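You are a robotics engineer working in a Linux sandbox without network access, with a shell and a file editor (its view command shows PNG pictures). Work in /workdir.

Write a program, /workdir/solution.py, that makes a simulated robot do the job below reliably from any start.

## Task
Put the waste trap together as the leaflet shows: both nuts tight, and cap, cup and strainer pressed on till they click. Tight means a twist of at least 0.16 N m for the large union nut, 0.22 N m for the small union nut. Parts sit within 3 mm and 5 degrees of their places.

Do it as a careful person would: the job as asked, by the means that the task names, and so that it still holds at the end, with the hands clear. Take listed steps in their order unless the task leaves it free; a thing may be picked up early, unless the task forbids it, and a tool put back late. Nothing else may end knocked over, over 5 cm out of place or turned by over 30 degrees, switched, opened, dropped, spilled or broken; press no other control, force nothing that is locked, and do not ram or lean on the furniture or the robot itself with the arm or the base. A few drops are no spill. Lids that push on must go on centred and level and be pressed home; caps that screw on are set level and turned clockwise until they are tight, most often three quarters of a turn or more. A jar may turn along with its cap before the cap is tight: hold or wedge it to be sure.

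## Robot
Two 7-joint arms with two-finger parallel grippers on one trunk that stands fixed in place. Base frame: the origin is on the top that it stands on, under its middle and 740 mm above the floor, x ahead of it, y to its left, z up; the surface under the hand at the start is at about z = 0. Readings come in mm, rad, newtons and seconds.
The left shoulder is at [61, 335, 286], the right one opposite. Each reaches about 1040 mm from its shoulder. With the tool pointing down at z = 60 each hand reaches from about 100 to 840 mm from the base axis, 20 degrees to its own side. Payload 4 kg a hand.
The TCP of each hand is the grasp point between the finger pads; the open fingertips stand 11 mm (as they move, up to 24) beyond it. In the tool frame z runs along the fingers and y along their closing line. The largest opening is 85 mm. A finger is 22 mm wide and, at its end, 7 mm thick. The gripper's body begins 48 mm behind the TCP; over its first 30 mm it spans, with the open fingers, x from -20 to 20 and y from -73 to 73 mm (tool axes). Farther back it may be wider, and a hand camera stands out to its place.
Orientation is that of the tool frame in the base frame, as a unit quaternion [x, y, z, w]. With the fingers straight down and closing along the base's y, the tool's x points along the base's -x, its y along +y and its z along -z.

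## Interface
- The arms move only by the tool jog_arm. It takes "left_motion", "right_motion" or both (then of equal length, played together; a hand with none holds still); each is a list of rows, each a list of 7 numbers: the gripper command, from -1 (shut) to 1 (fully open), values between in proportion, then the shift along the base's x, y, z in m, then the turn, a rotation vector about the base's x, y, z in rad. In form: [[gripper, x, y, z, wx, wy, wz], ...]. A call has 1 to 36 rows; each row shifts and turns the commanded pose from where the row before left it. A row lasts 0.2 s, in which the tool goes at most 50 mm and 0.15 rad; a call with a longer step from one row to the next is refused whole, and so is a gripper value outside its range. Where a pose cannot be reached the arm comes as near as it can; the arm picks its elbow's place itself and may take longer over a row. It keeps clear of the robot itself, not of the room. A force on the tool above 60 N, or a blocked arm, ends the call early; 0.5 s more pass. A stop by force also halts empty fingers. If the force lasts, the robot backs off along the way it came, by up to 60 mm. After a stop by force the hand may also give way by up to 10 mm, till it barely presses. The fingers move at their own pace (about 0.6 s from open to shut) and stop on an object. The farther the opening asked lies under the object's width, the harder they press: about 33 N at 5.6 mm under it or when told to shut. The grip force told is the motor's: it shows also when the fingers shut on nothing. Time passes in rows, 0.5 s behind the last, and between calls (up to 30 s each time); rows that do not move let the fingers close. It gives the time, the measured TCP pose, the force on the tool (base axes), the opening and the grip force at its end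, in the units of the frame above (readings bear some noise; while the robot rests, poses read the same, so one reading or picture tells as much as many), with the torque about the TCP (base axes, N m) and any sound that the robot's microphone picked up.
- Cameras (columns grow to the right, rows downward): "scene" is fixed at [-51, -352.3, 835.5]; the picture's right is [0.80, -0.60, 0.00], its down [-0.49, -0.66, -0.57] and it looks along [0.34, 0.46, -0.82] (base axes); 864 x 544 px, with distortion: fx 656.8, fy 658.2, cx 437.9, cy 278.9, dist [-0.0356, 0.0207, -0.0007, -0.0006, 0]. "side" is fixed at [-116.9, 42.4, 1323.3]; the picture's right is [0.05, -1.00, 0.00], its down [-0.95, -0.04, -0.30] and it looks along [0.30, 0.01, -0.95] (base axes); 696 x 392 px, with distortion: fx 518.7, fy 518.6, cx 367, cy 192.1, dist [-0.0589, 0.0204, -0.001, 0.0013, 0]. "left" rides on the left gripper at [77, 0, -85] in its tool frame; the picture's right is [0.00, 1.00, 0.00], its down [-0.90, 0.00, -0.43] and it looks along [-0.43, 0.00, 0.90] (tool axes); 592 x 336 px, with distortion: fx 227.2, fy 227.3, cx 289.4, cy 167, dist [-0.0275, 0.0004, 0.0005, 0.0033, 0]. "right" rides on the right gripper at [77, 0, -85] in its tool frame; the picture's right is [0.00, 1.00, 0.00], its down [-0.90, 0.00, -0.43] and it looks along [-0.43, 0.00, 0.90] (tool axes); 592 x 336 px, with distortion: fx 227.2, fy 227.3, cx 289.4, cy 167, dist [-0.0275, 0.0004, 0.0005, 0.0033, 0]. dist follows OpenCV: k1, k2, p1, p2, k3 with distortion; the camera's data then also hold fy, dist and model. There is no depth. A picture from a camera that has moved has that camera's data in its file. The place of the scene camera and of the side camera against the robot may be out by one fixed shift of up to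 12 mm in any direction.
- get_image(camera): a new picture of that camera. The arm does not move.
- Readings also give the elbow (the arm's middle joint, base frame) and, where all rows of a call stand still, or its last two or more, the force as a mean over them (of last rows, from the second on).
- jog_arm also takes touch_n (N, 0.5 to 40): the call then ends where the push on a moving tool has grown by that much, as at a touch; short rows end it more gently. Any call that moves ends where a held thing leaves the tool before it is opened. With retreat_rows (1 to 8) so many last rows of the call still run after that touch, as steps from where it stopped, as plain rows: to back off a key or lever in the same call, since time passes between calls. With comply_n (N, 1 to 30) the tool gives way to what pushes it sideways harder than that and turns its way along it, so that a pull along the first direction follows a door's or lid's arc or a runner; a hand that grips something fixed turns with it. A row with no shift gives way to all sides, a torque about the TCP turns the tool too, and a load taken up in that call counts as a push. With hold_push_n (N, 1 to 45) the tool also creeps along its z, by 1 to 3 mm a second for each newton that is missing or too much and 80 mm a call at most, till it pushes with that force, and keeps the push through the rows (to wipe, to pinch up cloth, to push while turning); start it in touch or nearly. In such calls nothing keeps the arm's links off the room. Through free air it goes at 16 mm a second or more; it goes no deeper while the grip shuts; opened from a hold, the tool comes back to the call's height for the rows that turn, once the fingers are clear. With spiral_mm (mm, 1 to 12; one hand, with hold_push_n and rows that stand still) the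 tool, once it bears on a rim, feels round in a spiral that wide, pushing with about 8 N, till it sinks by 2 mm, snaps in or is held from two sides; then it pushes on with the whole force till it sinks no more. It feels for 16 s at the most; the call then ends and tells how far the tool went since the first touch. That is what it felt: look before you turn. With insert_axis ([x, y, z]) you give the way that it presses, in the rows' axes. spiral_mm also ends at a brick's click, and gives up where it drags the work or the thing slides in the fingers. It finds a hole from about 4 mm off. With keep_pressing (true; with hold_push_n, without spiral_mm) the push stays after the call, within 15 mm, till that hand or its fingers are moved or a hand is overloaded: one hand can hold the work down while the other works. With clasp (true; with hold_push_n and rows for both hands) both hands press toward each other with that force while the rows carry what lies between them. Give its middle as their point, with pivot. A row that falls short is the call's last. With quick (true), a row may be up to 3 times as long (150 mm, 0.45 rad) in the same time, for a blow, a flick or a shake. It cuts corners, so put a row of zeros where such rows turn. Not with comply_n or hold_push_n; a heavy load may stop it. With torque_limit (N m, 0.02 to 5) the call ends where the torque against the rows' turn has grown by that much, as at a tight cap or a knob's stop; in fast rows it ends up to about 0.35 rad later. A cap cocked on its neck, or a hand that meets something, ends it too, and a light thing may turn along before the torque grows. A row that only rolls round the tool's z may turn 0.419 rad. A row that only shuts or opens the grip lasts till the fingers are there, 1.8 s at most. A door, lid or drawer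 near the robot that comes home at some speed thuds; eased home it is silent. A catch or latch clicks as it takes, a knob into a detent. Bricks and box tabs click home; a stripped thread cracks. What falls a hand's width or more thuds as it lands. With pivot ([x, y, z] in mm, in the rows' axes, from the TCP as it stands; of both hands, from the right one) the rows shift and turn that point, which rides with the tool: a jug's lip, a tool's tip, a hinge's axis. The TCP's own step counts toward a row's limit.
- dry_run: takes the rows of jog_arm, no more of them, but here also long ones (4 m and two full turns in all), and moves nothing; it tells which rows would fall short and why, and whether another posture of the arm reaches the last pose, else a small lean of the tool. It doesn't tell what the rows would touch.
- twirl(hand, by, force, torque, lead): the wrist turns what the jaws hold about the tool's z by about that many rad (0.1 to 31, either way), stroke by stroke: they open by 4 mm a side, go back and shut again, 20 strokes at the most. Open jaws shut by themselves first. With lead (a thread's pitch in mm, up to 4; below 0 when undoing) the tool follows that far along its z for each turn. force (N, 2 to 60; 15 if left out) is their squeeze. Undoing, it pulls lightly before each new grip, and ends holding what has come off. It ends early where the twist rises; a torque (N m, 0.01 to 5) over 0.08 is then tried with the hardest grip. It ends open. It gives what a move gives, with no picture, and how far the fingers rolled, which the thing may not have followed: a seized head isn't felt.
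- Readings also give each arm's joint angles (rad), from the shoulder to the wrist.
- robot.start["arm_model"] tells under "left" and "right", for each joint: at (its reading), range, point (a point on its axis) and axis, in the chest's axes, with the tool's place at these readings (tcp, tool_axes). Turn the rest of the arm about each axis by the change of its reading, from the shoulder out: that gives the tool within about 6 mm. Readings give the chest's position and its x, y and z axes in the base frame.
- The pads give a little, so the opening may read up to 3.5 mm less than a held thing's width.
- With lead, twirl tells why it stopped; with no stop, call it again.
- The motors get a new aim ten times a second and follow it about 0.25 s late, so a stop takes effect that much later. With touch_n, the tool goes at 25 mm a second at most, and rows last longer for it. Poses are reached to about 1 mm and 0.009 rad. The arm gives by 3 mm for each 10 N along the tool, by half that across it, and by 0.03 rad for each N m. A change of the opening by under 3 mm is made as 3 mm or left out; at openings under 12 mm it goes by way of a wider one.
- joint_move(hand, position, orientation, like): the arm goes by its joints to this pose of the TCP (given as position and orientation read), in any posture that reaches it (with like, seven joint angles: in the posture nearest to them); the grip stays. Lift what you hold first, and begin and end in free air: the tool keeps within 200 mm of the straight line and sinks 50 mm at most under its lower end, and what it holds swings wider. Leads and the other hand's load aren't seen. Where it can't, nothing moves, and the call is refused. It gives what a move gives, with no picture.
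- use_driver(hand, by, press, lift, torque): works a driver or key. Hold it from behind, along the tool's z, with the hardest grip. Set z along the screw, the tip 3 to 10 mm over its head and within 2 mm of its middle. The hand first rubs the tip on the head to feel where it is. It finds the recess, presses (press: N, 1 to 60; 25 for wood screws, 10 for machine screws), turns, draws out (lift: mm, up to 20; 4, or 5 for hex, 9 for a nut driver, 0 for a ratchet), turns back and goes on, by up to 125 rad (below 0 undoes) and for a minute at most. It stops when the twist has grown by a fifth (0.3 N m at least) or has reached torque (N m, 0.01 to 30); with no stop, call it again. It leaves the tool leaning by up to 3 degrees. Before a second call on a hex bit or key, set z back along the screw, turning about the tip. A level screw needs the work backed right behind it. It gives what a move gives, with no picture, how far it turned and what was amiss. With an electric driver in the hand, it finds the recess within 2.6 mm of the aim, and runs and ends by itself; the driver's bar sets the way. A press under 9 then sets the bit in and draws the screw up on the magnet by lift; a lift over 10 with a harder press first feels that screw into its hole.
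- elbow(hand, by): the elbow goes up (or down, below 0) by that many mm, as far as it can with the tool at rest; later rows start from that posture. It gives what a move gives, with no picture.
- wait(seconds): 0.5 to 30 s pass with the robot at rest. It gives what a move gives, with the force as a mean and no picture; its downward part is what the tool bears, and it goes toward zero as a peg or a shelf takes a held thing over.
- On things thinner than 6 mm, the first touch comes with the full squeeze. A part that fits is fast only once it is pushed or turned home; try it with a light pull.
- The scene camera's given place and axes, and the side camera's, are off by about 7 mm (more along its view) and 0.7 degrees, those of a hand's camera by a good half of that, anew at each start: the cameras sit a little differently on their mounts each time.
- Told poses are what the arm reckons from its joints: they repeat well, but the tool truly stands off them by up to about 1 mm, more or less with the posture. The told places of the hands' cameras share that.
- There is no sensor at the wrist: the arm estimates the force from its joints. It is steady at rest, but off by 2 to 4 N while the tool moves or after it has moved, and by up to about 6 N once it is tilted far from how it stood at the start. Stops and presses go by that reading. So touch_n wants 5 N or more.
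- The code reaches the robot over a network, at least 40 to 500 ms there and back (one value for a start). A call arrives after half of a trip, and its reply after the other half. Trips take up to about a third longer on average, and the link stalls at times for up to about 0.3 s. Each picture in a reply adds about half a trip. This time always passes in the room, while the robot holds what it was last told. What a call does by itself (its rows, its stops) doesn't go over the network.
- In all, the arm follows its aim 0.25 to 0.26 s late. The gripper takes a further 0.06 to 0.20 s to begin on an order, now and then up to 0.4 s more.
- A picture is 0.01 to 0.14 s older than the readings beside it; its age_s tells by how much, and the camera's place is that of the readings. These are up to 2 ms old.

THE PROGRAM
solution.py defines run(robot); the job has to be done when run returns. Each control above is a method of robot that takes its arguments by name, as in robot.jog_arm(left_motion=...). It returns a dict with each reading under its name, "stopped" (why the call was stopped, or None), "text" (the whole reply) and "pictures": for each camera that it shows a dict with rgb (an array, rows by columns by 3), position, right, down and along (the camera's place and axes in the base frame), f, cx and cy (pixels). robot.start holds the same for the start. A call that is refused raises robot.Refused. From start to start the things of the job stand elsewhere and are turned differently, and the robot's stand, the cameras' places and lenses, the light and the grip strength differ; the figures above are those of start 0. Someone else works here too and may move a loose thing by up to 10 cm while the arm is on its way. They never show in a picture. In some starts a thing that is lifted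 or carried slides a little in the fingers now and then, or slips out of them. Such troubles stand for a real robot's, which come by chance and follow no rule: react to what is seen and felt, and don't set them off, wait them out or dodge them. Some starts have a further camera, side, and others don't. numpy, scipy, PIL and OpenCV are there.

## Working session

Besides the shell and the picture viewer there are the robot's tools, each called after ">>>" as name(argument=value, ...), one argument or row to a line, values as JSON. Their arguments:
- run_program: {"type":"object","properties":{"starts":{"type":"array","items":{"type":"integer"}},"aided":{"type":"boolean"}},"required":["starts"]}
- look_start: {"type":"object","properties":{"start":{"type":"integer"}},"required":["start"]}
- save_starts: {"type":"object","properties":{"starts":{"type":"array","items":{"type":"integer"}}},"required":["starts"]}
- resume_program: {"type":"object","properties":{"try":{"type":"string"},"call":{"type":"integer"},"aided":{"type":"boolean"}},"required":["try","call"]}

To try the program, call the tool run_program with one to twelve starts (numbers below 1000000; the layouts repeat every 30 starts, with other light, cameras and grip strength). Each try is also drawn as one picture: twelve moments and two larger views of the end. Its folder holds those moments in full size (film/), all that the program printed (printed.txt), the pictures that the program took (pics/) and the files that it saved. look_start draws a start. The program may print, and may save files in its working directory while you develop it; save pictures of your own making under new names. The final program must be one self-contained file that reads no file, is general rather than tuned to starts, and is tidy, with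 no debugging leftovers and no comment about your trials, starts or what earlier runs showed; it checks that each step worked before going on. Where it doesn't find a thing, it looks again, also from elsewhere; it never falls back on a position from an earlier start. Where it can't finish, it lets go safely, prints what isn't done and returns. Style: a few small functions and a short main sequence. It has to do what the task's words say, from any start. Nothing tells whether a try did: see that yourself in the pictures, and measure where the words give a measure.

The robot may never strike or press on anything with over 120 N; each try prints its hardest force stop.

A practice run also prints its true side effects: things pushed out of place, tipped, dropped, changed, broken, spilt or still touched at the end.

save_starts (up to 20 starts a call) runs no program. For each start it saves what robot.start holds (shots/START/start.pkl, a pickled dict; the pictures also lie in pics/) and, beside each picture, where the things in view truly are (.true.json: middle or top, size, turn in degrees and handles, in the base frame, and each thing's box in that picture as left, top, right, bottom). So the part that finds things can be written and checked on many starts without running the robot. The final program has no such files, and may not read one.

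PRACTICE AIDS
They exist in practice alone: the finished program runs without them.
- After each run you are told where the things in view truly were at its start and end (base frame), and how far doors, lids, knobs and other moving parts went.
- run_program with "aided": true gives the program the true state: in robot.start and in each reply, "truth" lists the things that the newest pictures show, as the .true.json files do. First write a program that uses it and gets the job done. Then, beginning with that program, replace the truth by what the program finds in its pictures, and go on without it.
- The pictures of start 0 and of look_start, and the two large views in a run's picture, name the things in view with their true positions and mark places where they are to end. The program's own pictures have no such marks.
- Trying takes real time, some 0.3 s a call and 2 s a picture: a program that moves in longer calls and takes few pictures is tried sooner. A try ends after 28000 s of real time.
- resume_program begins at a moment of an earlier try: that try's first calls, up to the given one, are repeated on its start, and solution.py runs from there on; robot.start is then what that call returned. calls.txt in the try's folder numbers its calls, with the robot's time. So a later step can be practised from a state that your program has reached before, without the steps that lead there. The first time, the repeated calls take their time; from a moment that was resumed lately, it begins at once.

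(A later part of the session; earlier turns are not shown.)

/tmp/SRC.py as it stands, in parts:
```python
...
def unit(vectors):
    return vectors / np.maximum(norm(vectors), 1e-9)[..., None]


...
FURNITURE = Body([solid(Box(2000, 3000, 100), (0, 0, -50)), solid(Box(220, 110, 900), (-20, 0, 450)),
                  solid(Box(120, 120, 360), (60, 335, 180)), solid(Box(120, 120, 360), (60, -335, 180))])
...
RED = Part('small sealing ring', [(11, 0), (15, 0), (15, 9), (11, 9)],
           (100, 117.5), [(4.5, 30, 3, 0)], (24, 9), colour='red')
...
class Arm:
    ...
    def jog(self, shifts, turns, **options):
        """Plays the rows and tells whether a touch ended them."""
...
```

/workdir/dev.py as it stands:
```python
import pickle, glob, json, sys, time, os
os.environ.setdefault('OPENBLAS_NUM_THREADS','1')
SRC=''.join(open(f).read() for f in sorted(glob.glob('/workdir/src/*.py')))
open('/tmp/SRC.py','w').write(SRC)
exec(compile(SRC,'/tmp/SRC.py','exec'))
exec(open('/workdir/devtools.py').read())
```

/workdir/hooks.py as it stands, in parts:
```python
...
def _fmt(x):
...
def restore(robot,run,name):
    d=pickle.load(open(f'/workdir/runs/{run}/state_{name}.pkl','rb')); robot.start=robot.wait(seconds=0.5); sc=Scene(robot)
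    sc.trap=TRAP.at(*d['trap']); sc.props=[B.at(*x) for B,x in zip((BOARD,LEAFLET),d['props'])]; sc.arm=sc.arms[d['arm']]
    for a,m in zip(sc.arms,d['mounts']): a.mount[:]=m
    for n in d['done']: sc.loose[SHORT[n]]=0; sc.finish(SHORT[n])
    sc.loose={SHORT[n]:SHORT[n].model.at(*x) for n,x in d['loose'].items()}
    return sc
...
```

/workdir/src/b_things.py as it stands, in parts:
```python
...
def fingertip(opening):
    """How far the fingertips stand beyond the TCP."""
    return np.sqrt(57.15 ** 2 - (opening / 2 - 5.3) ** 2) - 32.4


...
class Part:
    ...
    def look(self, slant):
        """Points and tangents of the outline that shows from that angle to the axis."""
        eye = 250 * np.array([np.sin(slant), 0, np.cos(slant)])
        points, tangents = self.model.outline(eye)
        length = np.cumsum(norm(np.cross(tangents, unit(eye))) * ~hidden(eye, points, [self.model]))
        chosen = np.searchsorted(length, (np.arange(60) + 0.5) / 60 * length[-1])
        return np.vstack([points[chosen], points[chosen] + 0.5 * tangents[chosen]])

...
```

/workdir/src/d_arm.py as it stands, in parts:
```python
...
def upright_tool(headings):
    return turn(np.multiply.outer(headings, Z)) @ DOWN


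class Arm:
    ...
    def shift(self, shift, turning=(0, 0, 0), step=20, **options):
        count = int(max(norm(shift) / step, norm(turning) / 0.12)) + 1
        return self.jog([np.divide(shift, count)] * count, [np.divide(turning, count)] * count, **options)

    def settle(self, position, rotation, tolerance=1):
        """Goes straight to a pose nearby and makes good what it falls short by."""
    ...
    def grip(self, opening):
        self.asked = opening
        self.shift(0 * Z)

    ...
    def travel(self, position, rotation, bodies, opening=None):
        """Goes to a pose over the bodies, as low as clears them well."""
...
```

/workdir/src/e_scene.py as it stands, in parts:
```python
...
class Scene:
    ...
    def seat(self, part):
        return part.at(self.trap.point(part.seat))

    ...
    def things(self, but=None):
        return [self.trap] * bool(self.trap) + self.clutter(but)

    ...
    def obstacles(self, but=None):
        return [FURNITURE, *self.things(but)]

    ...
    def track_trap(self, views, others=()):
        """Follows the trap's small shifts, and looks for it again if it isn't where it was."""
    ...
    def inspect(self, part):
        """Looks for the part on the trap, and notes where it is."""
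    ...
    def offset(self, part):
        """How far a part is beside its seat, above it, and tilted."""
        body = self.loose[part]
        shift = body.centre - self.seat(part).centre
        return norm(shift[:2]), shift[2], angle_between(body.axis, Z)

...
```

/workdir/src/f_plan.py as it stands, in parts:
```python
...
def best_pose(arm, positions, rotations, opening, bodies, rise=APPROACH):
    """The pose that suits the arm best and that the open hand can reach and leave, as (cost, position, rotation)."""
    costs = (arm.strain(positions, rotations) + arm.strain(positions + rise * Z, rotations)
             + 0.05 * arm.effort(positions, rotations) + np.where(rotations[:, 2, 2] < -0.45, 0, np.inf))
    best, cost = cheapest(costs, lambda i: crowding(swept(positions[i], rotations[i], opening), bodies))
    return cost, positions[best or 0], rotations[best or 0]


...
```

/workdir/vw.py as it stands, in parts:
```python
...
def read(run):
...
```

```bash
cd /workdir; grep -n "install cup" runs/027_start41/log.txt; awk '/install cup/{f=1} f' runs/027_start41/log.txt | sed "s/('trap', array(\(.*\)), \(.*\))/T\1 \2/; s/  */ /g; s/the force on the tool changed by as much as was asked/TOUCH/; s/the commanded pose is now the measured one/SYNC/" | cut -c1-260 | head -120
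```

```text
479: 638.8  > install cup [call 235]
 638.8 > install cup [call 235]
 638.8 > advance cup [call 235]
 638.8 < offset (200.87, -147.00, 0.00)
 638.8 < engaged False
 638.8 > pick_up cup [call 235]
 638.8 < plan_grasp G(left [387.7 278.9 58.6] slant 0 open 74 [-0.17 0.5 2.21 0. 0.42 1.66])
 643.8 . l [386.9 338.3 102.3] f [1.4 1.3 3. ] w 85.2 0.0 q3 -0.4 q7 1.3 
 643.8 view 78 ([388.0, 277.0, 32.0], 0) T[357.7, 79.8, 0. ] -78.0
 648.4 . l [418. 296.9 102.4] f [ 0.3 2.1 -0.3] w 85.2 0.2 q3 0.2 q7 -0.5 
 648.4 view 79 ([388.0, 277.0, 32.0], 0) T[357.7, 79.8, 0. ] -78.0
 648.4 > confirm cup [call 239]
 648.4 refine v[78, 79] solids 1 <[387. 277.4 32.6] t0.6> d[-0.7 -1.5 0.6] rot[-0.3 -0.6 0. ] q 0.48 
 648.4 < agreement 0.60
 648.4 < plan_grasp G(left [387. 277.4 58.6] slant 0 open 74 [-0.17 0.5 2.22 0. 0.42 -0.7 ])
 650.7 . l [386.8 276.6 113.3] f [3.3 0.5 1.6] w 74.5 0.1 q3 0.2 q7 -0.6 
 650.7 view 80 ([388.0, 277.0, 32.0], 0) T[357.7, 79.8, 0. ] -78.0
 650.7 > confirm cup [call 241]
 650.7 refine v[78, 79, 80] solids 1 <[387. 277.3 32.6] t0.5> d[-0.1 -0. 0.6] rot[-0.2 -0.4 -0. ] q 0.51 
 650.7 < agreement 0.57
 654.3 . l [387.1 278.4 58. ] f [-0.7 0.6 1.5] w 74.5 0.0 q3 0.2 q7 -0.5 
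 656.2 . l [387.3 278.3 58.6] f [-1. 0.6 1.5] w 58.0 34.5 q3 0.2 q7 -0.5 
 657.5 . l [386.6 278. 83.5] f [ 1.2 -0.2 -0.1] w 58.0 35.0 q3 0.2 q7 -0.5 
 657.5 > put_on cup [call 244]
 660.7 . l [355.9 80.1 245.3] f [ 0.8 1.3 -1.7] w 58.0 35.1 q3 -0.0 q7 -0.7 
 660.7 > line_up cup [call 245]
 660.7 view 81 ([357.0, 81.0, 219.0], 1) T[357.7, 79.8, 0. ] -78.0
 660.7 refine v[81] solids 1 <[354.3 80.6 220. ] t0.4> d[-1.7 0.6 1.3] rot[-0.2 0.1 -0. ] q 0.46 
 660.7 > track_trap [call 246]
 660.7 refine v[81] solids 14 <[356.1 80.2 0. ] t0.0> d[ 0.2 -0.3 0. ] rot[0. 0. 0.2] q 0.46 
 662.3 . l [358.7 79.9 244.4] f [-0.3 0.1 -0.2] w 58.0 35.0 q3 -0.0 q7 -0.7 
 662.3 > lower cup [call 247]
 665.1 . l [358.2 80. 207.5] f [-1.7 0.5 2.9] w 58.0 34.7 q3 -0.0 q7 -0.7 ["stopped in row 9 (left hand): TOUCH; the commanded pose now lies on the row's line, as far along as the tool got"]
 665.1 < lower True
 666.3 . l [358.2 80. 207.3] f [-1.4 0.6 1.8] w 70.0 0.2 q3 -0.0 q7 -0.7 
 667.4 . l [357.7 80.5 237.3] f [ 0.4 -1.3 -0.5] w 70.0 0.1 q3 -0.0 q7 -0.7 
 667.4 < put_on True
 667.4 > press cup [call 250]
 669.3 . l [356.5 79.6 252.9] f [2.1 0.7 1. ] w 46.8 0.1 q3 -0.0 q7 -0.7 
 671.8 . l [356.9 80. 223.1] f [ 0.9 -1.2 2.1] w 46.8 0.1 q3 -0.0 q7 -0.7 ["stopped in row 7 (left hand): TOUCH; the commanded pose now lies on the row's line, as far along as the tool got"]
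 674.6 . l [357. 78.8 221.1] f [-3.9 2.4 33.7] w 50.0 9.4 q3 -0.0 q7 -0.7 ['heard: snap']
 675.7 . l [356.3 79.8 234.1] f [1.9 1.8 0.6] w 46.8 0.1 q3 -0.0 q7 -0.7 ['stopped in row 2 (left hand): the held thing left the tool; SYNC']
 675.7 ! press the part slipped out of the fingers
 675.7 ! advance the part slipped out of the fingers
 675.7 > recover cup [call 254]
 676.8 . l [356.3 79.9 234.1] f [2.1 1.9 0.7] w 70.0 0.0 q3 -0.0 q7 -0.7 
 678.0 . l [356.1 80. 264.2] f [ 1.2 0.3 -0.2] w 70.0 0.0 q3 -0.0 q7 -0.7 
 678.0 > search [356.3 79.8 234.1] [call 256]
 680.2 . l [296.4 79.5 190. ] f [ 1.5 -0.2 3.4] w 84.8 0.1 q3 -0.1 q7 -0.8 
 680.2 view 82 ([358.0, 80.0, 179.0], 0) T[357.7, 79.8, 0. ] -78.0
 685.5 . l [339.1 49.5 189.9] f [ 0.7 -0.1 2. ] w 84.8 0.1 q3 -0.4 q7 1.1 
 685.5 view 83 ([358.0, 80.0, 179.0], 0) T[357.7, 79.8, 0. ] -78.0
 692.1 . l [373.5 110.4 229.5] f [-0.3 1. 2. ] w 84.8 0.1 q3 0.2 q7 -1.6 
 692.1 view 84 ([358.0, 80.0, 179.0], 0) T[357.7, 79.8, 0. ] -78.0
 696.1 . l [386.5 62.2 230.3] f [ 0.4 -0.5 1.9] w 84.8 0.1 q3 -0.1 q7 -0.2 
 696.1 view 85 ([358.0, 80.0, 179.0], 0) T[357.7, 79.8, 0. ] -78.0
 701.5 . l [322. 79.6 229.9] f [ 0.4 -1.2 0.9] w 84.8 0.1 q3 -0.7 q7 2.1 
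 701.5 view 86 ([358.0, 80.0, 179.0], 0) T[357.7, 79.8, 0. ] -78.0
 710.0 . l [355.9 115.3 260.6] f [ 0.3 -0.3 0. ] w 84.8 0.0 q3 0.0 q7 -2.2 
 711.1 . l [356.1 115.3 230.7] f [0.3 0.6 1.2] w 84.8 0.1 q3 0.0 q7 -2.2 
 711.1 view 87 ([358.0, 80.0, 179.0], 0) T[357.7, 79.8, 0. ] -78.0
 711.1 > track_trap [call 269]
 711.1 refine v[84, 85, 86, 87] solids 14 <[355.9 80.5 0. ] t0.0> d[-0.2 0.2 0. ] rot[0. 0. 0.] q 0.46 
 711.1 < find_parts {gasket:<[302.4 264.2 18.5] t0.0>}
 711.1 > advance cup [call 269]
 711.1 < offset (0.66, 3.21, 0.00)
 711.1 < engaged True
 711.1 > press cup [call 269]
 718.7 . l [355.8 80.4 253.2] f [0.1 0.1 0.3] w 46.8 0.1 q3 -0.1 q7 -1.5 
 721.2 . l [355.7 80. 221.7] f [0.5 0.5 3. ] w 46.8 0.2 q3 -0.1 q7 -1.5 ["stopped in row 7 (left hand): TOUCH; the commanded pose now lies on the row's line, as far along as the tool got"]
 724.0 . l [356.6 79.1 221.2] f [-3.6 3.3 34.7] w 49.2 8.0 q3 -0.1 q7 -1.5 
 725.3 . l [356.2 80.3 234.7] f [2.4 0.5 0.5] w 46.8 0.0 q3 -0.1 q7 -1.5 ['stopped in row 2 (left hand): the held thing left the tool; SYNC']
 725.3 ! press the part slipped out of the fingers
 725.3 ! advance the part slipped out of the fingers
 725.3 > recover cup [call 273]
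 726.6 . l [356.1 80.3 234.9] f [2. 0.8 0.4] w 70.0 0.1 q3 -0.1 q7 -1.5 
 727.8 . l [356. 80.5 265. ] f [ 2. -0.8 0.4] w 70.0 0.1 q3 -0.1 q7 -1.5 
 727.8 > search [356.2 80.3 234.7] [call 275]
 729.9 . l [304.1 49.9 189.8] f [ 0.9 -1.2 1.7] w 84.8 0.1 q3 -0.2 q7 -1.5 
 729.9 view 88 ([358.0, 80.0, 179.0], 0) T[357.7, 79.8, 0. ] -78.0
 735.1 . l [356.4 45.9 229.6] f [1.7 1.3 1.1] w 84.8 0.1 q3 -0.5 q7 0.6 
 735.1 view 89 ([358.0, 80.0, 179.0], 0) T[357.7, 79.8, 0. ] -78.0
 740.9 . l [373.4 110.2 230.1] f [0.9 1.1 3.8] w 84.8 0.0 q3 -0.0 q7 -1.7 
 740.9 view 90 ([358.0, 80.0, 179.0], 0) T[357.7, 79.8, 0. ] -78.0
 748.9 . l [321.6 80.8 230.5] f [0.5 0.1 1.8] w 84.8 0.0 q3 -0.8 q7 2.1 
 748.9 view 91 ([358.0, 80.0, 179.0], 0) T[357.7, 79.8, 0. ] -78.0
 754.3 . l [386.6 62.1 229.4] f [-0.5 -0.3 0.4] w 84.8 0.2 q3 -0.2 q7 -0.2 
 754.3 view 92 ([358.0, 80.0, 179.0], 0) T[357.7, 79.8, 0. ] -78.0
 758.9 . l [356.3 115.8 230.6] f [ 0.6 -0.5 1.1] w 84.8 0.0 q3 0.2 q7 -2.1 
 758.9 view 93 ([358.0, 80.0, 179.0], 0) T[357.7, 79.8, 0. ] -78.0
 758.9 > track_trap [call 287]
 758.9 refine v[90, 91, 92, 93] solids 14 <[355.8 80.2 0. ] t0.0> d[-0.1 -0.2 0. ] rot[0. 0. 0.] q 0.47 
 758.9 < find_parts {gasket:<[302.5 264. 18.5] t0.0>}
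 758.9 > advance cup [call 287]
 758.9 < offset (0.86, 3.21, 0.00)
 758.9 < engaged True
 758.9 > press cup [call 287]
 768.5 . l [355.6 80.4 253.9] f [2.2 2.6 1. ] w 46.8 0.0 q3 0.1 q7 -1.5 
 771.0 . l [355.7 79.6 221.9] f [1.9 0.6 3.9] w 46.8 0.1 q3 0.1 q7 -1.5 ["stopped in row 7 (left hand): TOUCH; the commanded pose now lies on the row's line, as far along as the tool got"]
 773.8 . l [356.4 78.9 221.3] f [-1.9 3. 33.6] w 49.2 7.7 q3 0.1 q7 -1.5 
 774.8 . l [355.2 80.4 238. ] f [ 2.2 0.2 -0.6] w 46.8 0.0 q3 0.1 q7 -1.5 ['stopped in row 2 (left hand): the held thing left the tool; SYNC']
 774.8 ! press the part slipped out of the fingers
 774.8 ! advance the part slipped out of the fingers
 774.8 > recover cup [call 291]
 776.2 . l [355.3 80.3 238.2] f [ 2.1 0.3 -0.4] w 70.0 0.0 q3 0.1 q7 -1.5 
 777.4 . l [355.1 80.7 268.2] f [-0.3 1.7 -0.5] w 70.0 0.1 q3 0.1 q7 -1.5 
 777.4 > search [355.2 80.4 238. ] [call 293]
 779.5 . l [303.2 50.3 189.4] f [-0.6 -1.2 1. ] w 85.2 0.1 q3 -0.0 q7 -1.4 
 779.5 view 94 ([358.0, 80.0, 179.0], 0) T[357.7, 79.8, 0. ] -78.0
 786.4 . l [323.9 62.9 190.5] f [ 1.5 -1.2 2. ] w 85.2 0.1 q3 -0.5 q7 1.6 
 786.4 view 95 ([358.0, 80.0, 179.0], 0) T[357.7, 79.8, 0. ] -78.0
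 791.2 . l [386.1 63. 229.5] f [ 1.2 0.6 -0.1] w 85.2 0.1 q3 -0.1 q7 -0.2 
 791.2 view 96 ([358.0, 80.0, 179.0], 0) T[357.7, 79.8, 0. ] -78.0
 795.8 . l [355.4 115.2 230.8] f [ 1.3 -0.8 -0.3] w 85.2 0.0 q3 0.3 q7 -2.1 
 795.8 view 97 ([358.0, 80.0, 179.0], 0) T[357.7, 79.8, 0. ] -78.0
 804.2 . l [320. 80.5 259.2] f [1.1 0.2 2.6] w 85.2 0.1 q3 -0.3 q7 2.3 
 805.6 . l [319.5 80.3 189.7] f [ 0. -0.3 3. ] w 85.2 0.0 q3 -0.3 q7 2.3 
 805.6 view 98 ([358.0, 80.0, 179.0], 0) T[357.7, 79.8, 0. ] -78.0
 809.8 . l [355.2 45.4 230. ] f [-1. -0.8 1.5] w 85.2 0.1 q3 0.0 q7 0.8 
 809.8 view 99 ([358.0, 80.0, 179.0], 0) T[357.7, 79.8, 0. ] -78.0
 809.8 > track_trap [call 306]
```

```bash
cd /workdir; cat > lgp <<'E'
#!/bin/bash
# lgp RUN PART [lines] [width]
awk -v p="> install $2 " 'index($0,"> install ")&&f{exit} index($0,p){f=1} f' runs/$1/log.txt | sed "s/('trap', array(\(.*\)), \(.*\))/T\1 \2/; s/  */ /g; s/the force on the tool changed by as much as was asked/TOUCH/; s/the commanded pose is now the measured one/SYNC/; s/; the commanded pose now lies on the row's line, as far along as the tool got//; s/ q3 [-0-9.]* q7 [-0-9.]*//; s/stopped in row/row/; s/ (left hand)//; s/ (right hand)//" | cut -c1-${4:-170} | head -${3:-1000}
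E
chmod +x lgp; ./lgp 027_start42 red 85
```

```text
 186.6 > install red [call 88]
 186.6 > advance red [call 88]
 186.6 < offset (196.83, -105.00, 0.00)
 186.6 < engaged False
 186.6 > pick_up red [call 88]
 186.6 < plan_grasp G(left [ 236.9 -189.8 34.2] slant 0 open 46 [-1.25 0.87 1.44 0. 0.83 1.63])
 193.0 . r [ 309.7 -539.7 340.1] f [0.3 0.4 0.4] w 85.2 0.1 
 199.6 . l [ 289.7 -160.4 82.1] f [-0.4 -2. 0.4] w 85.2 0.0 
 199.6 view 34 ([237.0, -189.0, 13.0], 0) T[205.8, 16.4, 0. ] -12.0
 203.8 . l [ 266.9 -207.8 82.5] f [-0.1 0.2 0.4] w 85.2 0.2 
 203.8 view 35 ([237.0, -189.0, 13.0], 0) T[205.8, 16.4, 0. ] -12.0
 203.8 > confirm red [call 93]
 203.8 refine v[34, 35] solids 1 <[ 237. -189.7 12.7] t1.0> d[0.1 0.1 0.2] rot[-0.1 1. -0. ] q 0.65 
 203.8 < agreement 0.70
 203.8 < plan_grasp G(left [ 237. -189.7 34.2] slant 0 open 46 [-1.25 0.87 1.44 0. 0.83 -0.72])
 205.7 . l [ 236.5 -189. 89.2] f [0.8 0.2 0.1] w 46.4 0.1 
 205.7 view 36 ([237.0, -189.0, 13.0], 0) T[205.8, 16.4, 0. ] -12.0
 205.7 > confirm red [call 95]
 205.7 refine v[34, 35, 36] solids 1 <[ 236.9 -189.7 12.5] t1.6> d[-0.1 0. -0. ] rot[0.8 1.4 0. ] q 0.69 
 205.7 < agreement 0.76
 208.8 . l [ 236.8 -189.6 34.2] f [-1.1 0.4 -0.1] w 46.4 0.1 
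 210.0 . l [ 237.4 -189.9 35.3] f [ 0. -0.4 1.9] w 14.5 32.6 
 211.2 . l [ 237.1 -189.4 59.4] f [-0.4 0.3 -0.6] w 14.5 32.5 
 211.2 > put_on red [call 98]
 214.2 . l [303.9 -5.4 221.4] f [ 0. -1.4 0. ] w 14.5 33.1 
 214.2 > line_up red [call 99]
 214.2 view 37 ([304.0, -4.0, 198.0], 0) T[205.8, 16.4, 0. ] -12.0
 214.2 > track_trap [call 100]
 214.2 refine v[37] solids 9 <[206.7 16.1 0. ] t0.0> d[ 0. -0.4 0. ] rot[ 0. 0. -0.1] q 0.48 
 214.2 > lower red [call 100]
 216.1 . l [303.8 -5.4 198. ] f [ 0.2 -0.7 1.1] w 14.5 33.1 
 217.6 . l [304.7 -5. 193.3] f [-0.1 -0.7 1.5] w 14.5 33.2 ["row 5: TOUCH"]
 217.6 < lower True
 218.8 . l [304.6 -5. 193.3] f [-0.2 -0.9 1. ] w 42.3 0.1 
 219.8 . l [304.6 -5. 224. ] f [-0.1 -1. -1. ] w 42.3 0.0 
 219.8 < put_on True
 219.8 > inspect red [call 104]
 223.1 . l [304.2 54.6 177. ] f [-0.5 0. 0.8] w 85.2 0.1 
 223.1 view 38 ([305.0, -2.0, 162.0], 41) T[205.8, 16.4, 0. ] -12.0
 227.9 . l [334.3 11.8 177.2] f [-0.1 -0.3 1.6] w 85.2 0.1 
 227.9 view 39 ([305.0, -2.0, 162.0], 41) T[205.8, 16.4, 0. ] -12.0
 232.9 . l [286.5 -36.6 177.8] f [ 0. -0.2 -0.2] w 85.2 0.1 
 232.9 view 40 ([305.0, -2.0, 162.0], 41) T[205.8, 16.4, 0. ] -12.0
 232.9 > track_trap [call 110]
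 232.9 refine v[38, 39, 40] solids 9 <[206.4 15.4 0. ] t0.0> d[-0.3 -0.7 0. ] rot[0. 0. 0.] q 0.42 
 232.9 refine v[38, 39, 40] solids 1 <[305.7 -4.3 112.6] t6.7> d[ 1.6 1.9 -4.9] rot[ 2.1 -6.4 -0.1] q 0.35 
 232.9 refine v[38, 39, 40] solids 1 <[304.9 -3.1 162.2] t43.2> d[-0. 0.1 -0.7] rot[-3.5 0.8 -0.1] q 0.49 
 232.9 refine v[38, 39, 40] solids 1 <[304.9 -3.2 162.3] t136.9> d[ 0.1 0.2 -0.3] rot[-1.1 -0.4 0.6] q 0.48 
 232.9 refine v[38, 39, 40] solids 1 <[304.9 -3.2 162.2] t43.2> d[ 0.1 0.1 -0.5] rot[-2.4 0.3 0.2] q 0.50 
 232.9 < offset (3.09, 44.70, 0.75)
 232.9 < seated False
 232.9 > advance red [call 110]
 232.9 < offset (3.09, 44.70, 0.75)
 232.9 < engaged True
 232.9 > press red [call 110]
 235.1 . l [304.1 -5.5 214. ] f [ 0.6 -1.5 0.6] w 24.5 0.0 
 237.1 . l [304. -6.1 190.7] f [ 0.2 -1.1 -0.3] w 24.5 0.1 ["row 7: TOUCH"]
 239.7 . l [304.1 -6.3 185.4] f [-1.8 -0.4 3.8] w 25.2 1.6 
 241.7 . l [304. -5. 251.9] f [ 0. -0.3 0.6] w 24.8 0.1 
 241.7 < press True
 241.7 > inspect red [call 114]
 243.5 . l [333.9 45.5 176.7] f [-0.2 -0.9 -0.4] w 85.2 0.1 
 243.5 view 41 ([301.0, -3.0, 162.0], 43) T[205.8, 16.4, 0. ] -12.0
 248.1 . l [339.6 -5.5 177.5] f [-0.6 -0.2 0.3] w 85.2 0.0 
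 248.1 view 42 ([301.0, -3.0, 162.0], 43) T[205.8, 16.4, 0. ] -12.0
 251.7 . l [303.9 27.9 178.3] f [-0.3 -1.4 0.1] w 85.2 0.1 
 251.7 view 43 ([301.0, -3.0, 162.0], 43) T[205.8, 16.4, 0. ] -12.0
 251.7 > track_trap [call 120]
 251.7 refine v[41, 42, 43] solids 9 <[206.4 15.9 0. ] t0.0> d[0. 0.5 0. ] rot[ 0. 0. -0.1] q 0.41 
 251.7 refine v[41, 42, 43] solids 1 <[304.1 -6.4 113.9] t4.4> d[ 0. -0.6 -3.6] rot[-4.2 1.2 -0.1] q 0.37 
 251.7 refine v[41, 42, 43] solids 1 <[302.1 -4.1 163. ] t44.9> d[ 0.3 -0.3 -0.1] rot[-0.2 -1.2 0.6] q 0.53 
 251.7 refine v[41, 42, 43] solids 1 <[302.1 -4.2 163. ] t135.0> d[ 0. -0.2 0.8] rot[3.8 4.1 0.3] q 0.53 
 251.7 refine v[41, 42, 43] solids 1 <[302.1 -4.1 163.1] t44.8> d[ 0.2 -0.2 0. ] rot[-0.4 -1. 0.3] q 0.53 
 251.7 < offset (2.55, 45.52, 0.78)
 251.7 < seated False
 251.7 > advance red [call 120]
 251.7 < offset (2.55, 45.52, 0.78)
 251.7 < engaged True
 251.7 > press red [call 120]
 255.2 . l [304.1 -5.3 214.3] f [-0.5 0.2 -0.3] w 24.0 0.0 
 257.5 . l [304.9 -4.8 181.6] f [0.1 0.1 1. ] w 24.0 0.3 ["row 9: TOUCH"]
 260.1 . l [304.1 -4.4 179.6] f [-1.5 2.8 8.2] w 24.8 1.8 
 261.5 . l [303.9 -5.7 246.8] f [-0.1 0. -1. ] w 24.0 0.1 
 261.5 < press True
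 261.5 > inspect red [call 124]
```

```bash
cd /workdir; ./lgp 027_start30 blue 85 | grep -v "^ *[0-9.]* [<>] \(track\|confirm\|agree\)"
```

```text
 324.1 > install blue [call 131]
 324.1 > advance blue [call 131]
 324.1 < offset (237.99, -105.00, 0.00)
 324.1 < engaged False
 324.1 > pick_up blue [call 131]
 324.1 < plan_grasp G(right [290.3 238. 34.1] slant 0 open 57 [ 1.19 1. 1.15 -0. 1. 1.71])
 328.0 . r [237.9 268.2 81.8] f [-0.3 0.2 -0.9] w 85.2 0.1 
 328.0 view 46 ([292.0, 239.0, 13.0], 0) T[283.4, 1.1, 0. ] 93.0
 333.4 . r [272.3 267.9 83.2] f [-0.6 -0.7 -1. ] w 85.2 0.1 
 333.4 view 47 ([292.0, 239.0, 13.0], 0) T[283.4, 1.1, 0. ] 93.0
 333.4 refine v[46, 47] solids 1 <[291.8 237.8 13.2] t0.6> d[ 1.5 -0.2 0.7] rot[ 0.3 -0.6 -0. ] q 0.64 
 333.4 < plan_grasp G(right [291.8 237.8 34.1] slant 0 open 57 [ 1.19 1. 1.15 -0. 1. -1.17])
 335.8 . r [292. 238.1 89. ] f [ 0. -0.1 -1.1] w 57.2 0.1 
 335.8 view 48 ([292.0, 239.0, 13.0], 0) T[283.4, 1.1, 0. ] 93.0
 335.8 refine v[46, 47, 48] solids 1 <[291.9 237.8 13.4] t0.7> d[ 0.1 -0. 0.9] rot[ 0.3 -0.7 -0. ] q 0.62 
 339.2 . r [291.8 237.9 33.2] f [0. 0. 0.5] w 57.2 0.0 
 340.6 . r [292. 238.3 35. ] f [-0.7 -0.1 2.5] w 19.2 42.0 
 342.0 . r [292.3 238. 58.8] f [ 0.4 -0.4 -2.1] w 19.2 41.6 
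 342.0 > put_on blue [call 140]
 345.4 . r [283.4 -0.4 221.2] f [ 0.4 1.3 -0.6] w 19.2 41.4 
 345.4 > line_up blue [call 141]
 345.4 view 49 ([283.0, 0.0, 198.0], 1) T[283.4, 1.1, 0. ] 93.0
 345.4 refine v[49] solids 10 <[283.9 -0. 0. ] t0.0> d[ 0.3 -0.1 0. ] rot[ 0. 0. -0.2] q 0.49 
 345.4 > lower blue [call 142]
 347.4 . r [283.5 0.5 204.4] f [-0.3 0.5 -1. ] w 19.2 41.5 
 348.4 . r [283.6 0.6 204.8] f [-0.2 0.5 -0.9] w 19.2 42.2 
 349.3 . r [284.2 -0.4 205.8] f [-0.9 0.2 -1. ] w 19.2 41.4 
 350.3 . r [284.3 -0.4 204.3] f [-0.3 0.1 -1.1] w 19.2 41.7 
 351.2 . r [283.4 0.5 205.8] f [-0.3 -0.2 -1.2] w 19.2 42.0 
 352.9 . r [283.3 0.4 200.1] f [ 0.3 0.4 -0.3] w 19.2 41.8 ["row 5: TOUCH; the commanded pose now lies on the row's line, as far along as the tool go"]
 352.9 < lower True
 354.3 . r [283.3 0.3 200.1] f [ 0.4 0.7 -0.7] w 52.8 0.1 
 355.4 . r [283.4 0.4 230.4] f [ 0.4 0. -1.4] w 52.8 0.0 
 355.4 < put_on True
 355.4 > inspect blue [call 150]
 357.1 . r [283.6 -0.4 177.1] f [-0.2 -0.7 -0.1] w 85.2 0.0 
 357.1 view 50 ([282.0, 0.0, 172.0], 21) T[283.4, 1.1, 0. ] 93.0
 362.5 . r [284.3 -0.2 178. ] f [ 0.1 0.6 -0.5] w 85.2 0.2 
 362.5 view 51 ([282.0, 0.0, 172.0], 21) T[283.4, 1.1, 0. ] 93.0
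 366.0 . r [313.4 17.2 176.9] f [-1. -0.7 -1. ] w 85.2 0.1 
 366.0 view 52 ([282.0, 0.0, 172.0], 21) T[283.4, 1.1, 0. ] 93.0
 366.0 refine v[50, 51, 52] solids 10 <[283.9 0.1 0. ] t0.0> d[-0. 0.1 0. ] rot[0. 0. 0.8] q 0.38 
 366.0 refine v[50, 51, 52] solids 1 <[283.7 0.4 115.7] t4.6> d[-0.2 0.3 -1.8] rot[-0.6 4.5 0.1] q 0.40 
 366.0 refine v[50, 51, 52] solids 1 <[282.7 -0.6 172.6] t158.3> d[ 1.2 0. -2.7] rot[ 1.9 -7.8 -1.1] q 0.44 
 366.0 refine v[50, 51, 52] solids 1 <[282.7 -0.6 172.6] t21.8> d[ 0.1 0. -0.2] rot[-0.6 1. 0. ] q 0.45 
 366.0 refine v[50, 51, 52] solids 1 <[282.7 -0.6 172.6] t21.8> d[ 0.7 0.7 -2.7] rot[ 6. -5.9 0.6] q 0.45 
 366.0 < offset (1.35, 55.11, 0.38)
 366.0 < seated False
 366.0 > advance blue [call 156]
 366.0 < offset (1.35, 55.11, 0.38)
 366.0 < engaged True
 366.0 > press blue [call 156]
 369.2 . r [284.1 0. 229.8] f [ 0.9 -0.2 -1.6] w 35.2 0.1 
 371.5 . r [283.8 1.1 201. ] f [0.4 0.4 0.8] w 35.2 0.1 ["row 8: TOUCH; the commanded pose now lies on the row's line, as far along as the tool go"]
 374.3 . r [284.8 1.7 198.7] f [1. 0.2 7.3] w 36.4 3.5 
 376.1 . r [284. 0.2 280.4] f [ 0.5 0.2 -1.4] w 35.2 0.0 
 376.1 < press True
 376.1 > inspect blue [call 160]
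 378.0 . r [284.1 -0.2 176.3] f [-0.3 0.2 -0.3] w 84.8 0.1 
 378.0 view 53 ([282.0, 0.0, 171.0], 21) T[283.4, 1.1, 0. ] 93.0
 382.7 . r [284.1 0.3 177.9] f [-0.4 0.6 -1.3] w 84.8 0.0 
 382.7 view 54 ([282.0, 0.0, 171.0], 21) T[283.4, 1.1, 0. ] 93.0
 390.3 . r [301.2 -29.7 176.8] f [-0.4 0. -0.5] w 84.8 0.1 
 390.3 view 55 ([282.0, 0.0, 171.0], 21) T[283.4, 1.1, 0. ] 93.0
 390.3 refine v[53, 54, 55] solids 10 <[283.9 -0.1 0. ] t0.0> d[-0. -0.2 0. ] rot[ 0. 0. -0.3] q 0.39 
 390.3 refine v[53, 54, 55] solids 1 <[286. 1.1 114.4] t7.8> d[ 2.2 1.3 -3.1] rot[ 4.4 -6.4 0.1] q 0.39 
 390.3 refine v[53, 54, 55] solids 1 <[282.3 -0.2 172.1] t21.2> d[ 0.1 0.2 -0.7] rot[-1.2 2.8 -0.1] q 0.42 
 390.3 refine v[53, 54, 55] solids 1 <[282.3 -0.2 172.1] t159.1> d[ 0. 0.1 -0.7] rot[-0.7 1. -0.1] q 0.42 
 390.3 refine v[53, 54, 55] solids 1 <[282.4 -0.2 172.1] t21.1> d[ 0.1 0.2 -1.2] rot[2.2 0.4 0.8] q 0.42 
 390.3 < offset (1.52, 54.62, 0.36)
 390.3 < seated False
 390.3 > advance blue [call 166]
 390.3 < offset (1.52, 54.62, 0.36)
 390.3 < engaged True
 390.3 > press blue [call 166]
 393.9 . r [284.4 0.4 229.6] f [ 1.1 0.4 -2.9] w 35.2 0.1 
 396.4 . r [284.2 0.6 196.2] f [-0.9 0. 0.1] w 35.2 0.2 ["row 9: TOUCH; the commanded pose now lies on the row's line, as far along as the tool go"]
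 399.1 . r [284.8 0.7 195. ] f [-1. -0.8 7.4] w 35.2 1.4 
```

```bash
cd /workdir; cat wrapper.py; grep -n "> lower \(red\|blue\)" runs/027_*/log.txt; sed -n '140,146p' runs/027_start30/calls.txt | cut -c1-200
cat > q.py <<'E'
import fcntl
def pop(path='/workdir/queue.txt'):
    with open(path,'r+') as f:
        fcntl.flock(f,fcntl.LOCK_EX); L=f.read().split('\n'); f.seek(0); f.truncate(); f.write('\n'.join(L[1:]))
    return eval(L[0])
def tr(arm,part,tag=''):
    arm.look(); t=_S['truth'][part.name]; print(tag,arm.position.round(1),'w',arm.opening,arm.squeeze,'f',arm.force,'|',t['centre'],t['tilt'])
E
cat > solution.py <<'E'
exec(open('/workdir/wrapper.py').read()); exec(open('/workdir/q.py').read())
def experiment(robot):
    run_,name,dx,dy=pop(); part=SHORT[name]
    sc=restore(robot,run_,name); arm=sc.arm=min(sc.arms,key=lambda a:a.opening); arm.asked=0; del sc.loose[part]
    sc.track_trap([arm.look()]); width=part.grips[0][1]
    axis=sc.seat(part).centre; top=166 if part is RED else 173
    goal=np.r_[axis[:2],top+27+5]+dx*arm.rotation[:,0]+dy*arm.rotation[:,1]
    arm.settle(goal,arm.rotation); arm.shift(-8*Z,step=2,touch_n=4)
    print(name,dx,dy,'off',((arm.position-axis)@arm.rotation)[:2])
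    arm.grip(21 if part is RED else 35); tr(arm,part,'mid')
    arm.shift(-12*Z,step=4); tr(arm,part,'down')
    arm.grip(width+1); tr(arm,part,'open')
    y=arm.rotation[:,1]
    arm.jog([1.5*y,0*y,-3*y,0*y,3*y,0*y,-1.5*y],[0*Z]*7); tr(arm,part,'wiggle')
    arm.grip(width+12); tr(arm,part,'free')
E
printf "'027_start30','blue',0,0\n'027_start30','blue',1,1\n'027_start42','red',0,1\n" > queue.txt
```

```text
exec(open('/workdir/dev.py').read().replace("/tmp/SRC.py","SRC.py"))
exec(open('/workdir/hooks.py').read())
runs/027_start30/log.txt:233: 303.0     > lower red [call 120]
runs/027_start30/log.txt:282: 345.4     > lower blue [call 142]
runs/027_start38/log.txt:185: 197.9     > lower red [call 96]
runs/027_start38/log.txt:311: 319.5     > lower blue [call 156]
runs/027_start41/log.txt:193: 249.4     > lower red [call 101]
runs/027_start41/log.txt:249: 302.8     > lower blue [call 128]
runs/027_start42/log.txt:186: 214.2     > lower red [call 100]
140 342.0 s jog_arm
141 345.4 s jog_arm
142 345.6 s get_image
143 347.4 s jog_arm
144 348.4 s jog_arm
145 349.3 s jog_arm
146 350.3 s jog_arm
```

>>> resume_program(
  try="027_start30",
  call=142,
  aided=true,
)

```text
start 30: the program ran to its end; ended at 360 s after 14 calls; force stops 0; side effects: none; picture: runs/028_start30/film.png
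truly, at the start (base frame, mm): bottle trap middle [276.0, 46.0, 61.0], turned 95.0 degrees; tail pipe middle [408.0, 142.0, 51.0], turned 115.0 degrees; hose tail middle [438.0, 7.0, 39.0], turned -130.0 degrees; large sealing ring middle [290.0, 240.0, 13.0], turned -90.0 degrees; small sealing ring middle [402.0, -148.0, 13.0], turned -175.0 degrees; sink gasket middle [255.0, 315.0, 19.0], turned -90.0 degrees; large union nut middle [215.0, 240.0, 22.0], turned -90.0 degrees; small union nut middle [167.0, -90.0, 22.0], turned -18.0 degrees; blanking cap middle [251.0, -172.0, 17.0], turned 20.0 degrees; waste cup middle [401.0, 358.0, 32.0], turned 136.0 degrees; sink strainer middle [318.0, -174.0, 27.0], turned -174.0 degrees; waste trap leaflet middle [565.0, 80.0, 133.0], turned -90.0 degrees; green work board middle [295.0, 80.0, 12.0], turned -90.0 degrees
truly, at the end (base frame, mm): bottle trap middle [280.0, 46.0, 61.0], turned 93.0 degrees; tail pipe middle [283.0, 1.0, 131.0], turned 114.0 degrees; hose tail middle [278.0, 100.0, 127.0], turned -97.0 degrees; large sealing ring middle [283.0, 1.0, 118.0], turned -112.0 degrees; small sealing ring middle [278.0, 100.0, 118.0], turned -142.0 degrees; sink gasket middle [257.0, 314.0, 19.0], turned -90.0 degrees; large union nut middle [217.0, 239.0, 22.0], turned -90.0 degrees; small union nut middle [168.0, -92.0, 22.0], turned -18.0 degrees; blanking cap middle [252.0, -174.0, 17.0], turned 19.0 degrees; waste cup middle [404.0, 356.0, 32.0], turned 135.0 degrees; sink strainer middle [319.0, -176.0, 27.0], turned -174.0 degrees; green work board middle [296.0, 78.0, 12.0], turned -90.0 degrees; waste trap leaflet middle [565.0, 80.0, 133.0], turned -90.0 degrees; tea towel middle [499.0, 754.0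, 19.0], its own corners [[497.0, 874.0, 1.0], [452.0, 782.0, 1.0], [536.0, 627.0, 1.0], [449.0, 702.0, 21.0]], 20% lying open
blue 0 0 off [0.07 0.36]
mid [284.1   0.7 200.3] w 35.2 1.1 f [-0.1  0.1 -1.7] | [284.0, 1.0, 177.0] 1
down [283.3   0.2 188.2] w 35.2 0.7 f [0.3 0.7 0.2] | [283.0, 0.0, 177.0] 1
open [283.4   0.4 188.3] w 42.0 0.0 f [ 0.3  0.8 -0.6] | [283.0, 1.0, 118.0] 0
wiggle [283.7   0.7 187.9] w 42.0 0.1 f [ 0.2 -0.3 -1.7] | [283.0, 1.0, 118.0] 0
free [283.7   0.7 188. ] w 52.8 0.0 f [ 0.1 -0.2 -1.5] | [283.0, 1.0, 118.0] 0
sim 359.3 real 42 cpu 2 views 6
```

```bash
cd /workdir; printf "'027_start30','blue',1.3,1.3\n'027_start30','blue',-1.8,0\n'027_start42','red',1.3,1.5\n'027_start42','red',-1,-2.2\n" > queue.txt
```

```text
(no output)
```

>>> resume_program(
  try="027_start30",
  call=142,
  aided=true,
)

```text
start 30: the program ran to its end; ended at 360 s after 14 calls; force stops 0; side effects: none; picture: runs/029_start30/film.png
truly, at the start (base frame, mm): bottle trap middle [276.0, 46.0, 61.0], turned 95.0 degrees; tail pipe middle [408.0, 142.0, 51.0], turned 115.0 degrees; hose tail middle [438.0, 7.0, 39.0], turned -130.0 degrees; large sealing ring middle [290.0, 240.0, 13.0], turned -90.0 degrees; small sealing ring middle [402.0, -148.0, 13.0], turned -175.0 degrees; sink gasket middle [255.0, 315.0, 19.0], turned -90.0 degrees; large union nut middle [215.0, 240.0, 22.0], turned -90.0 degrees; small union nut middle [167.0, -90.0, 22.0], turned -18.0 degrees; blanking cap middle [251.0, -172.0, 17.0], turned 20.0 degrees; waste cup middle [401.0, 358.0, 32.0], turned 136.0 degrees; sink strainer middle [318.0, -174.0, 27.0], turned -174.0 degrees; waste trap leaflet middle [565.0, 80.0, 133.0], turned -90.0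 degrees; green work board middle [295.0, 80.0, 12.0], turned -90.0 degrees
truly, at the end (base frame, mm): bottle trap middle [280.0, 46.0, 61.0], turned 93.0 degrees; tail pipe middle [283.0, 1.0, 131.0], turned 114.0 degrees; hose tail middle [278.0, 100.0, 127.0], turned -97.0 degrees; large sealing ring middle [285.0, 2.0, 172.0], turned -102.0 degrees; small sealing ring middle [278.0, 100.0, 118.0], turned -142.0 degrees; sink gasket middle [257.0, 314.0, 19.0], turned -90.0 degrees; large union nut middle [217.0, 239.0, 22.0], turned -90.0 degrees; small union nut middle [168.0, -92.0, 22.0], turned -18.0 degrees; blanking cap middle [252.0, -174.0, 17.0], turned 19.0 degrees; waste cup middle [404.0, 356.0, 32.0], turned 135.0 degrees; sink strainer middle [319.0, -176.0, 27.0], turned -174.0 degrees; green work board middle [296.0, 78.0, 12.0], turned -90.0 degrees; waste trap leaflet middle [565.0, 80.0, 133.0], turned -90.0 degrees; tea towel middle [499.0, 754.0, 19.0], its own corners [[497.0, 874.0, 1.0], [452.0, 782.0, 1.0], [536.0, 627.0, 1.0], [449.0, 702.0, 21.0]], 20% lying open
blue 1.3 1.3 off [0.97 1.74]
mid [284.5   1.8 200.4] w 35.2 0.9 f [ 1.4  0.5 -1.6] | [284.0, 2.0, 177.0] 2
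down [284.5   2.1 188.5] w 35.2 1.5 f [ 0.5 -0.2  0.7] | [285.0, 2.0, 177.0] 3
open [284.4   2.1 188.4] w 42.0 0.0 f [ 0.5 -0.2 -0.7] | [286.0, 2.0, 172.0] 22
wiggle [284.5   2.1 188.3] w 42.0 0.1 f [-0.1 -0.7 -0.7] | [285.0, 2.0, 172.0] 23
free [284.6   2.1 188.4] w 52.8 0.0 f [-0.1 -0.7 -0.7] | [285.0, 2.0, 172.0] 23
sim 359.1 real 38 cpu 1 views 6
```

>>> resume_program(
  try="027_start30",
  call=142,
  aided=true,
)

```text
start 30: the program ran to its end; ended at 360 s after 14 calls; force stops 0; side effects: none; picture: runs/030_start30/film.png
truly, at the start (base frame, mm): bottle trap middle [276.0, 46.0, 61.0], turned 95.0 degrees; tail pipe middle [408.0, 142.0, 51.0], turned 115.0 degrees; hose tail middle [438.0, 7.0, 39.0], turned -130.0 degrees; large sealing ring middle [290.0, 240.0, 13.0], turned -90.0 degrees; small sealing ring middle [402.0, -148.0, 13.0], turned -175.0 degrees; sink gasket middle [255.0, 315.0, 19.0], turned -90.0 degrees; large union nut middle [215.0, 240.0, 22.0], turned -90.0 degrees; small union nut middle [167.0, -90.0, 22.0], turned -18.0 degrees; blanking cap middle [251.0, -172.0, 17.0], turned 20.0 degrees; waste cup middle [401.0, 358.0, 32.0], turned 136.0 degrees; sink strainer middle [318.0, -174.0, 27.0], turned -174.0 degrees; waste trap leaflet middle [565.0, 80.0, 133.0], turned -90.0 degrees; green work board middle [295.0, 80.0, 12.0], turned -90.0 degrees
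truly, at the end (base frame, mm): bottle trap middle [280.0, 46.0, 61.0], turned 93.0 degrees; tail pipe middle [283.0, 1.0, 131.0], turned 114.0 degrees; hose tail middle [278.0, 100.0, 127.0], turned -97.0 degrees; large sealing ring middle [286.0, -2.0, 172.0], turned -106.0 degrees; small sealing ring middle [278.0, 100.0, 118.0], turned -142.0 degrees; sink gasket middle [257.0, 314.0, 19.0], turned -90.0 degrees; large union nut middle [217.0, 239.0, 22.0], turned -90.0 degrees; small union nut middle [168.0, -92.0, 22.0], turned -18.0 degrees; blanking cap middle [252.0, -174.0, 17.0], turned 19.0 degrees; waste cup middle [404.0, 356.0, 32.0], turned 135.0 degrees; sink strainer middle [319.0, -176.0, 27.0], turned -174.0 degrees; green work board middle [296.0, 78.0, 12.0], turned -90.0 degrees; waste trap leaflet middle [565.0, 80.0, 133.0], turned -90.0 degrees; tea towel middle [499.0, 754.0, 19.0], its own corners [[497.0, 874.0, 1.0], [452.0, 782.0, 1.0], [536.0, 627.0, 1.0], [449.0, 702.0, 21.0]], 20% lying open
blue -1.8 0 off [-2.18  0.59]
mid [285.4  -1.1 200.3] w 35.6 1.1 f [ 0.  -0.1 -2. ] | [285.0, -1.0, 177.0] 4
down [284.4  -1.8 188.4] w 35.6 1.6 f [ 0.4  0.1 -0.6] | [285.0, -2.0, 177.0] 10
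open [284.4  -1.6 188.3] w 42.0 0.0 f [-0.1  0.1 -0.5] | [285.0, -3.0, 173.0] 22
wiggle [284.8  -1.  188.3] w 42.0 0.1 f [-1.2 -1.2 -0.4] | [286.0, -2.0, 172.0] 32
free [284.9  -0.9 188.4] w 52.8 0.1 f [-1.2 -1.1 -0.4] | [286.0, -2.0, 172.0] 32
sim 359.1 real 45 cpu 1 views 6
```

>>> resume_program(
  try="027_start42",
  call=100,
  aided=true,
)

```text
start 42: the program ran to its end; ended at 226 s after 14 calls; force stops 0; side effects: none; picture: runs/031_start42/film.png
truly, at the start (base frame, mm): bottle trap middle [250.0, 8.0, 61.0], turned -12.0 degrees; tail pipe middle [404.0, 83.0, 51.0], turned 34.0 degrees; hose tail middle [401.0, -128.0, 47.0], turned 108.0 degrees; large sealing ring middle [290.0, 140.0, 13.0], turned -90.0 degrees; small sealing ring middle [237.0, -189.0, 13.0], turned -36.0 degrees; sink gasket middle [255.0, 215.0, 19.0], turned -90.0 degrees; large union nut middle [215.0, 140.0, 22.0], turned -90.0 degrees; small union nut middle [155.0, -174.0, 19.0], turned -55.0 degrees; blanking cap middle [328.0, -171.0, 17.0], turned 24.0 degrees; waste cup middle [405.0, 210.0, 32.0], turned -3.0 degrees; sink strainer middle [384.0, -273.0, 27.0], turned 148.0 degrees; waste trap leaflet middle [564.0, -69.0, 133.0], turned -91.0 degrees; green work board middle [295.0, -20.0, 12.0], turned -90.0 degrees
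truly, at the end (base frame, mm): bottle trap middle [250.0, 8.0, 61.0], turned -12.0 degrees; tail pipe middle [206.0, 16.0, 131.0], turned 48.0 degrees; hose tail middle [304.0, -5.0, 127.0], turned 122.0 degrees; large sealing ring middle [290.0, 140.0, 13.0], turned -90.0 degrees; small sealing ring middle [302.0, -15.0, 158.0], turned -18.0 degrees; sink gasket middle [255.0, 215.0, 19.0], turned -90.0 degrees; large union nut middle [215.0, 140.0, 22.0], turned -90.0 degrees; small union nut middle [155.0, -174.0, 19.0], turned -55.0 degrees; blanking cap middle [328.0, -171.0, 17.0], turned 24.0 degrees; waste cup middle [405.0, 210.0, 32.0], turned -3.0 degrees; sink strainer middle [384.0, -273.0, 27.0], turned 148.0 degrees; green work board middle [295.0, -20.0, 12.0], turned -90.0 degrees; waste trap leaflet middle [564.0, -69.0, 133.0], turned -91.0 degrees
red 1.3 1.5 off [2.12 1.59]
mid [304.2  -7.3 193.2] w 21.6 0.2 f [-0.8 -1.  -0.7] | [304.0, -13.0, 160.0] 66
down [304.3  -8.  181.3] w 21.9 0.9 f [-1.5 -0.4  1.8] | [302.0, -15.0, 159.0] 74
open [304.3  -7.9 181.2] w 30.8 0.0 f [-1.5 -0.6  0.7] | [302.0, -15.0, 158.0] 74
wiggle [304.   -8.2 181. ] w 30.8 0.0 f [-0.1 -1.   0.3] | [302.0, -15.0, 158.0] 74
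free [303.9  -8.2 181.1] w 41.7 0.2 f [-0.1 -1.   0.4] | [302.0, -15.0, 158.0] 74
sim 226.1 real 38 cpu 1 views 6
```

>>> resume_program(
  try="027_start42",
  call=100,
  aided=true,
)

```text
start 42: the program ran to its end; ended at 226 s after 14 calls; force stops 0; side effects: none; picture: runs/032_start42/film.png
truly, at the start (base frame, mm): bottle trap middle [250.0, 8.0, 61.0], turned -12.0 degrees; tail pipe middle [404.0, 83.0, 51.0], turned 34.0 degrees; hose tail middle [401.0, -128.0, 47.0], turned 108.0 degrees; large sealing ring middle [290.0, 140.0, 13.0], turned -90.0 degrees; small sealing ring middle [237.0, -189.0, 13.0], turned -36.0 degrees; sink gasket middle [255.0, 215.0, 19.0], turned -90.0 degrees; large union nut middle [215.0, 140.0, 22.0], turned -90.0 degrees; small union nut middle [155.0, -174.0, 19.0], turned -55.0 degrees; blanking cap middle [328.0, -171.0, 17.0], turned 24.0 degrees; waste cup middle [405.0, 210.0, 32.0], turned -3.0 degrees; sink strainer middle [384.0, -273.0, 27.0], turned 148.0 degrees; waste trap leaflet middle [564.0, -69.0, 133.0], turned -91.0 degrees; green work board middle [295.0, -20.0, 12.0], turned -90.0 degrees
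truly, at the end (base frame, mm): bottle trap middle [250.0, 8.0, 61.0], turned -12.0 degrees; tail pipe middle [206.0, 16.0, 131.0], turned 48.0 degrees; hose tail middle [304.0, -5.0, 127.0], turned 121.0 degrees; large sealing ring middle [290.0, 140.0, 13.0], turned -90.0 degrees; small sealing ring middle [305.0, -1.0, 162.0], turned -21.0 degrees; sink gasket middle [255.0, 215.0, 19.0], turned -90.0 degrees; large union nut middle [215.0, 140.0, 22.0], turned -90.0 degrees; small union nut middle [155.0, -174.0, 19.0], turned -55.0 degrees; blanking cap middle [328.0, -171.0, 17.0], turned 24.0 degrees; waste cup middle [405.0, 210.0, 32.0], turned -3.0 degrees; sink strainer middle [384.0, -273.0, 27.0], turned 148.0 degrees; green work board middle [295.0, -20.0, 12.0], turned -90.0 degrees; waste trap leaflet middle [564.0, -69.0, 133.0], turned -91.0 degrees
red -1 -2.2 off [-0.3  -1.71]
mid [303.8  -4.  193.2] w 21.6 0.0 f [-0.8 -0.5 -0.5] | [304.0, -1.0, 162.0] 47
down [303.4  -3.5 181.4] w 21.9 1.6 f [-1.3 -0.5  2.6] | [305.0, -1.0, 162.0] 48
open [303.3  -3.4 181.3] w 30.8 0.1 f [-1.5 -0.6  0.6] | [305.0, -1.0, 162.0] 48
wiggle [303.4  -3.4 181.1] w 30.8 0.1 f [-1.8 -1.   0. ] | [305.0, -1.0, 162.0] 48
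free [303.6  -3.8 181.2] w 42.0 0.1 f [-1.7 -1.4  0.2] | [305.0, -1.0, 162.0] 48
sim 225.9 real 35 cpu 1 views 6
```

```bash
cd /workdir; for r in 029_start30 030_start30 031_start42 032_start42; do tail -1 runs/$r/calls.txt; done
cat > solution.py <<'E'
exec(open('/workdir/wrapper.py').read()); exec(open('/workdir/q.py').read())
def level(scene, part):
    arm, body = scene.arm, scene.loose[part]
    low, opening = unit(body.axis * [1, 1, 0]), 2 * part.shape.radius + 20
    edge = body.centre + part.shape.half * body.axis + part.shape.radius * unit(np.cross(body.axis, np.cross(body.axis, Z)))
    rotations = upright_tool(np.arctan2(low[1], low[0]) + np.array([-0.5, 0.5]) * np.pi)
    goal = edge + (2.5 - opening / 2) * low + (fingertip(opening) - 18) * Z
    rise = 55
    cost, position, rotation = best_pose(arm, np.array([goal, goal]), rotations, opening, [FURNITURE, *scene.things(part)], rise)
    print('cost',cost,'edge',edge)
    arm.travel(position + rise * Z, rotation, scene.obstacles(), opening)
    arm.settle(position + rise * Z, rotation)
    arm.shift(-rise * Z, step=10)
    arm.settle(position, rotation); tr(arm,part,'down')
    arm.shift(12 * Z - 6 * low, step=2); tr(arm,part,'wiped')
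    arm.shift(6 * low); tr(arm,part,'back')
    arm.shift(rise*Z)
def experiment(robot):
    run_,name=pop(); part=SHORT[name]
    sc=restore(robot,run_,name); arm=sc.arm=min(sc.arms,key=lambda a:abs(a.position[2]-185)); del sc.loose[part]
    arm.shift(40*Z); sc.inspect(part); print(sc.offset(part),_fmt(sc.loose[part]))
    level(sc,part)
E
printf "'027_start30','blue'\n'027_start30','blue'\n'027_start42','red'\n'027_start42','red'\n" > queue.txt
```

```text
156 359.4 s get_image
156 359.4 s get_image
114 226.2 s get_image
114 226.0 s get_image
```

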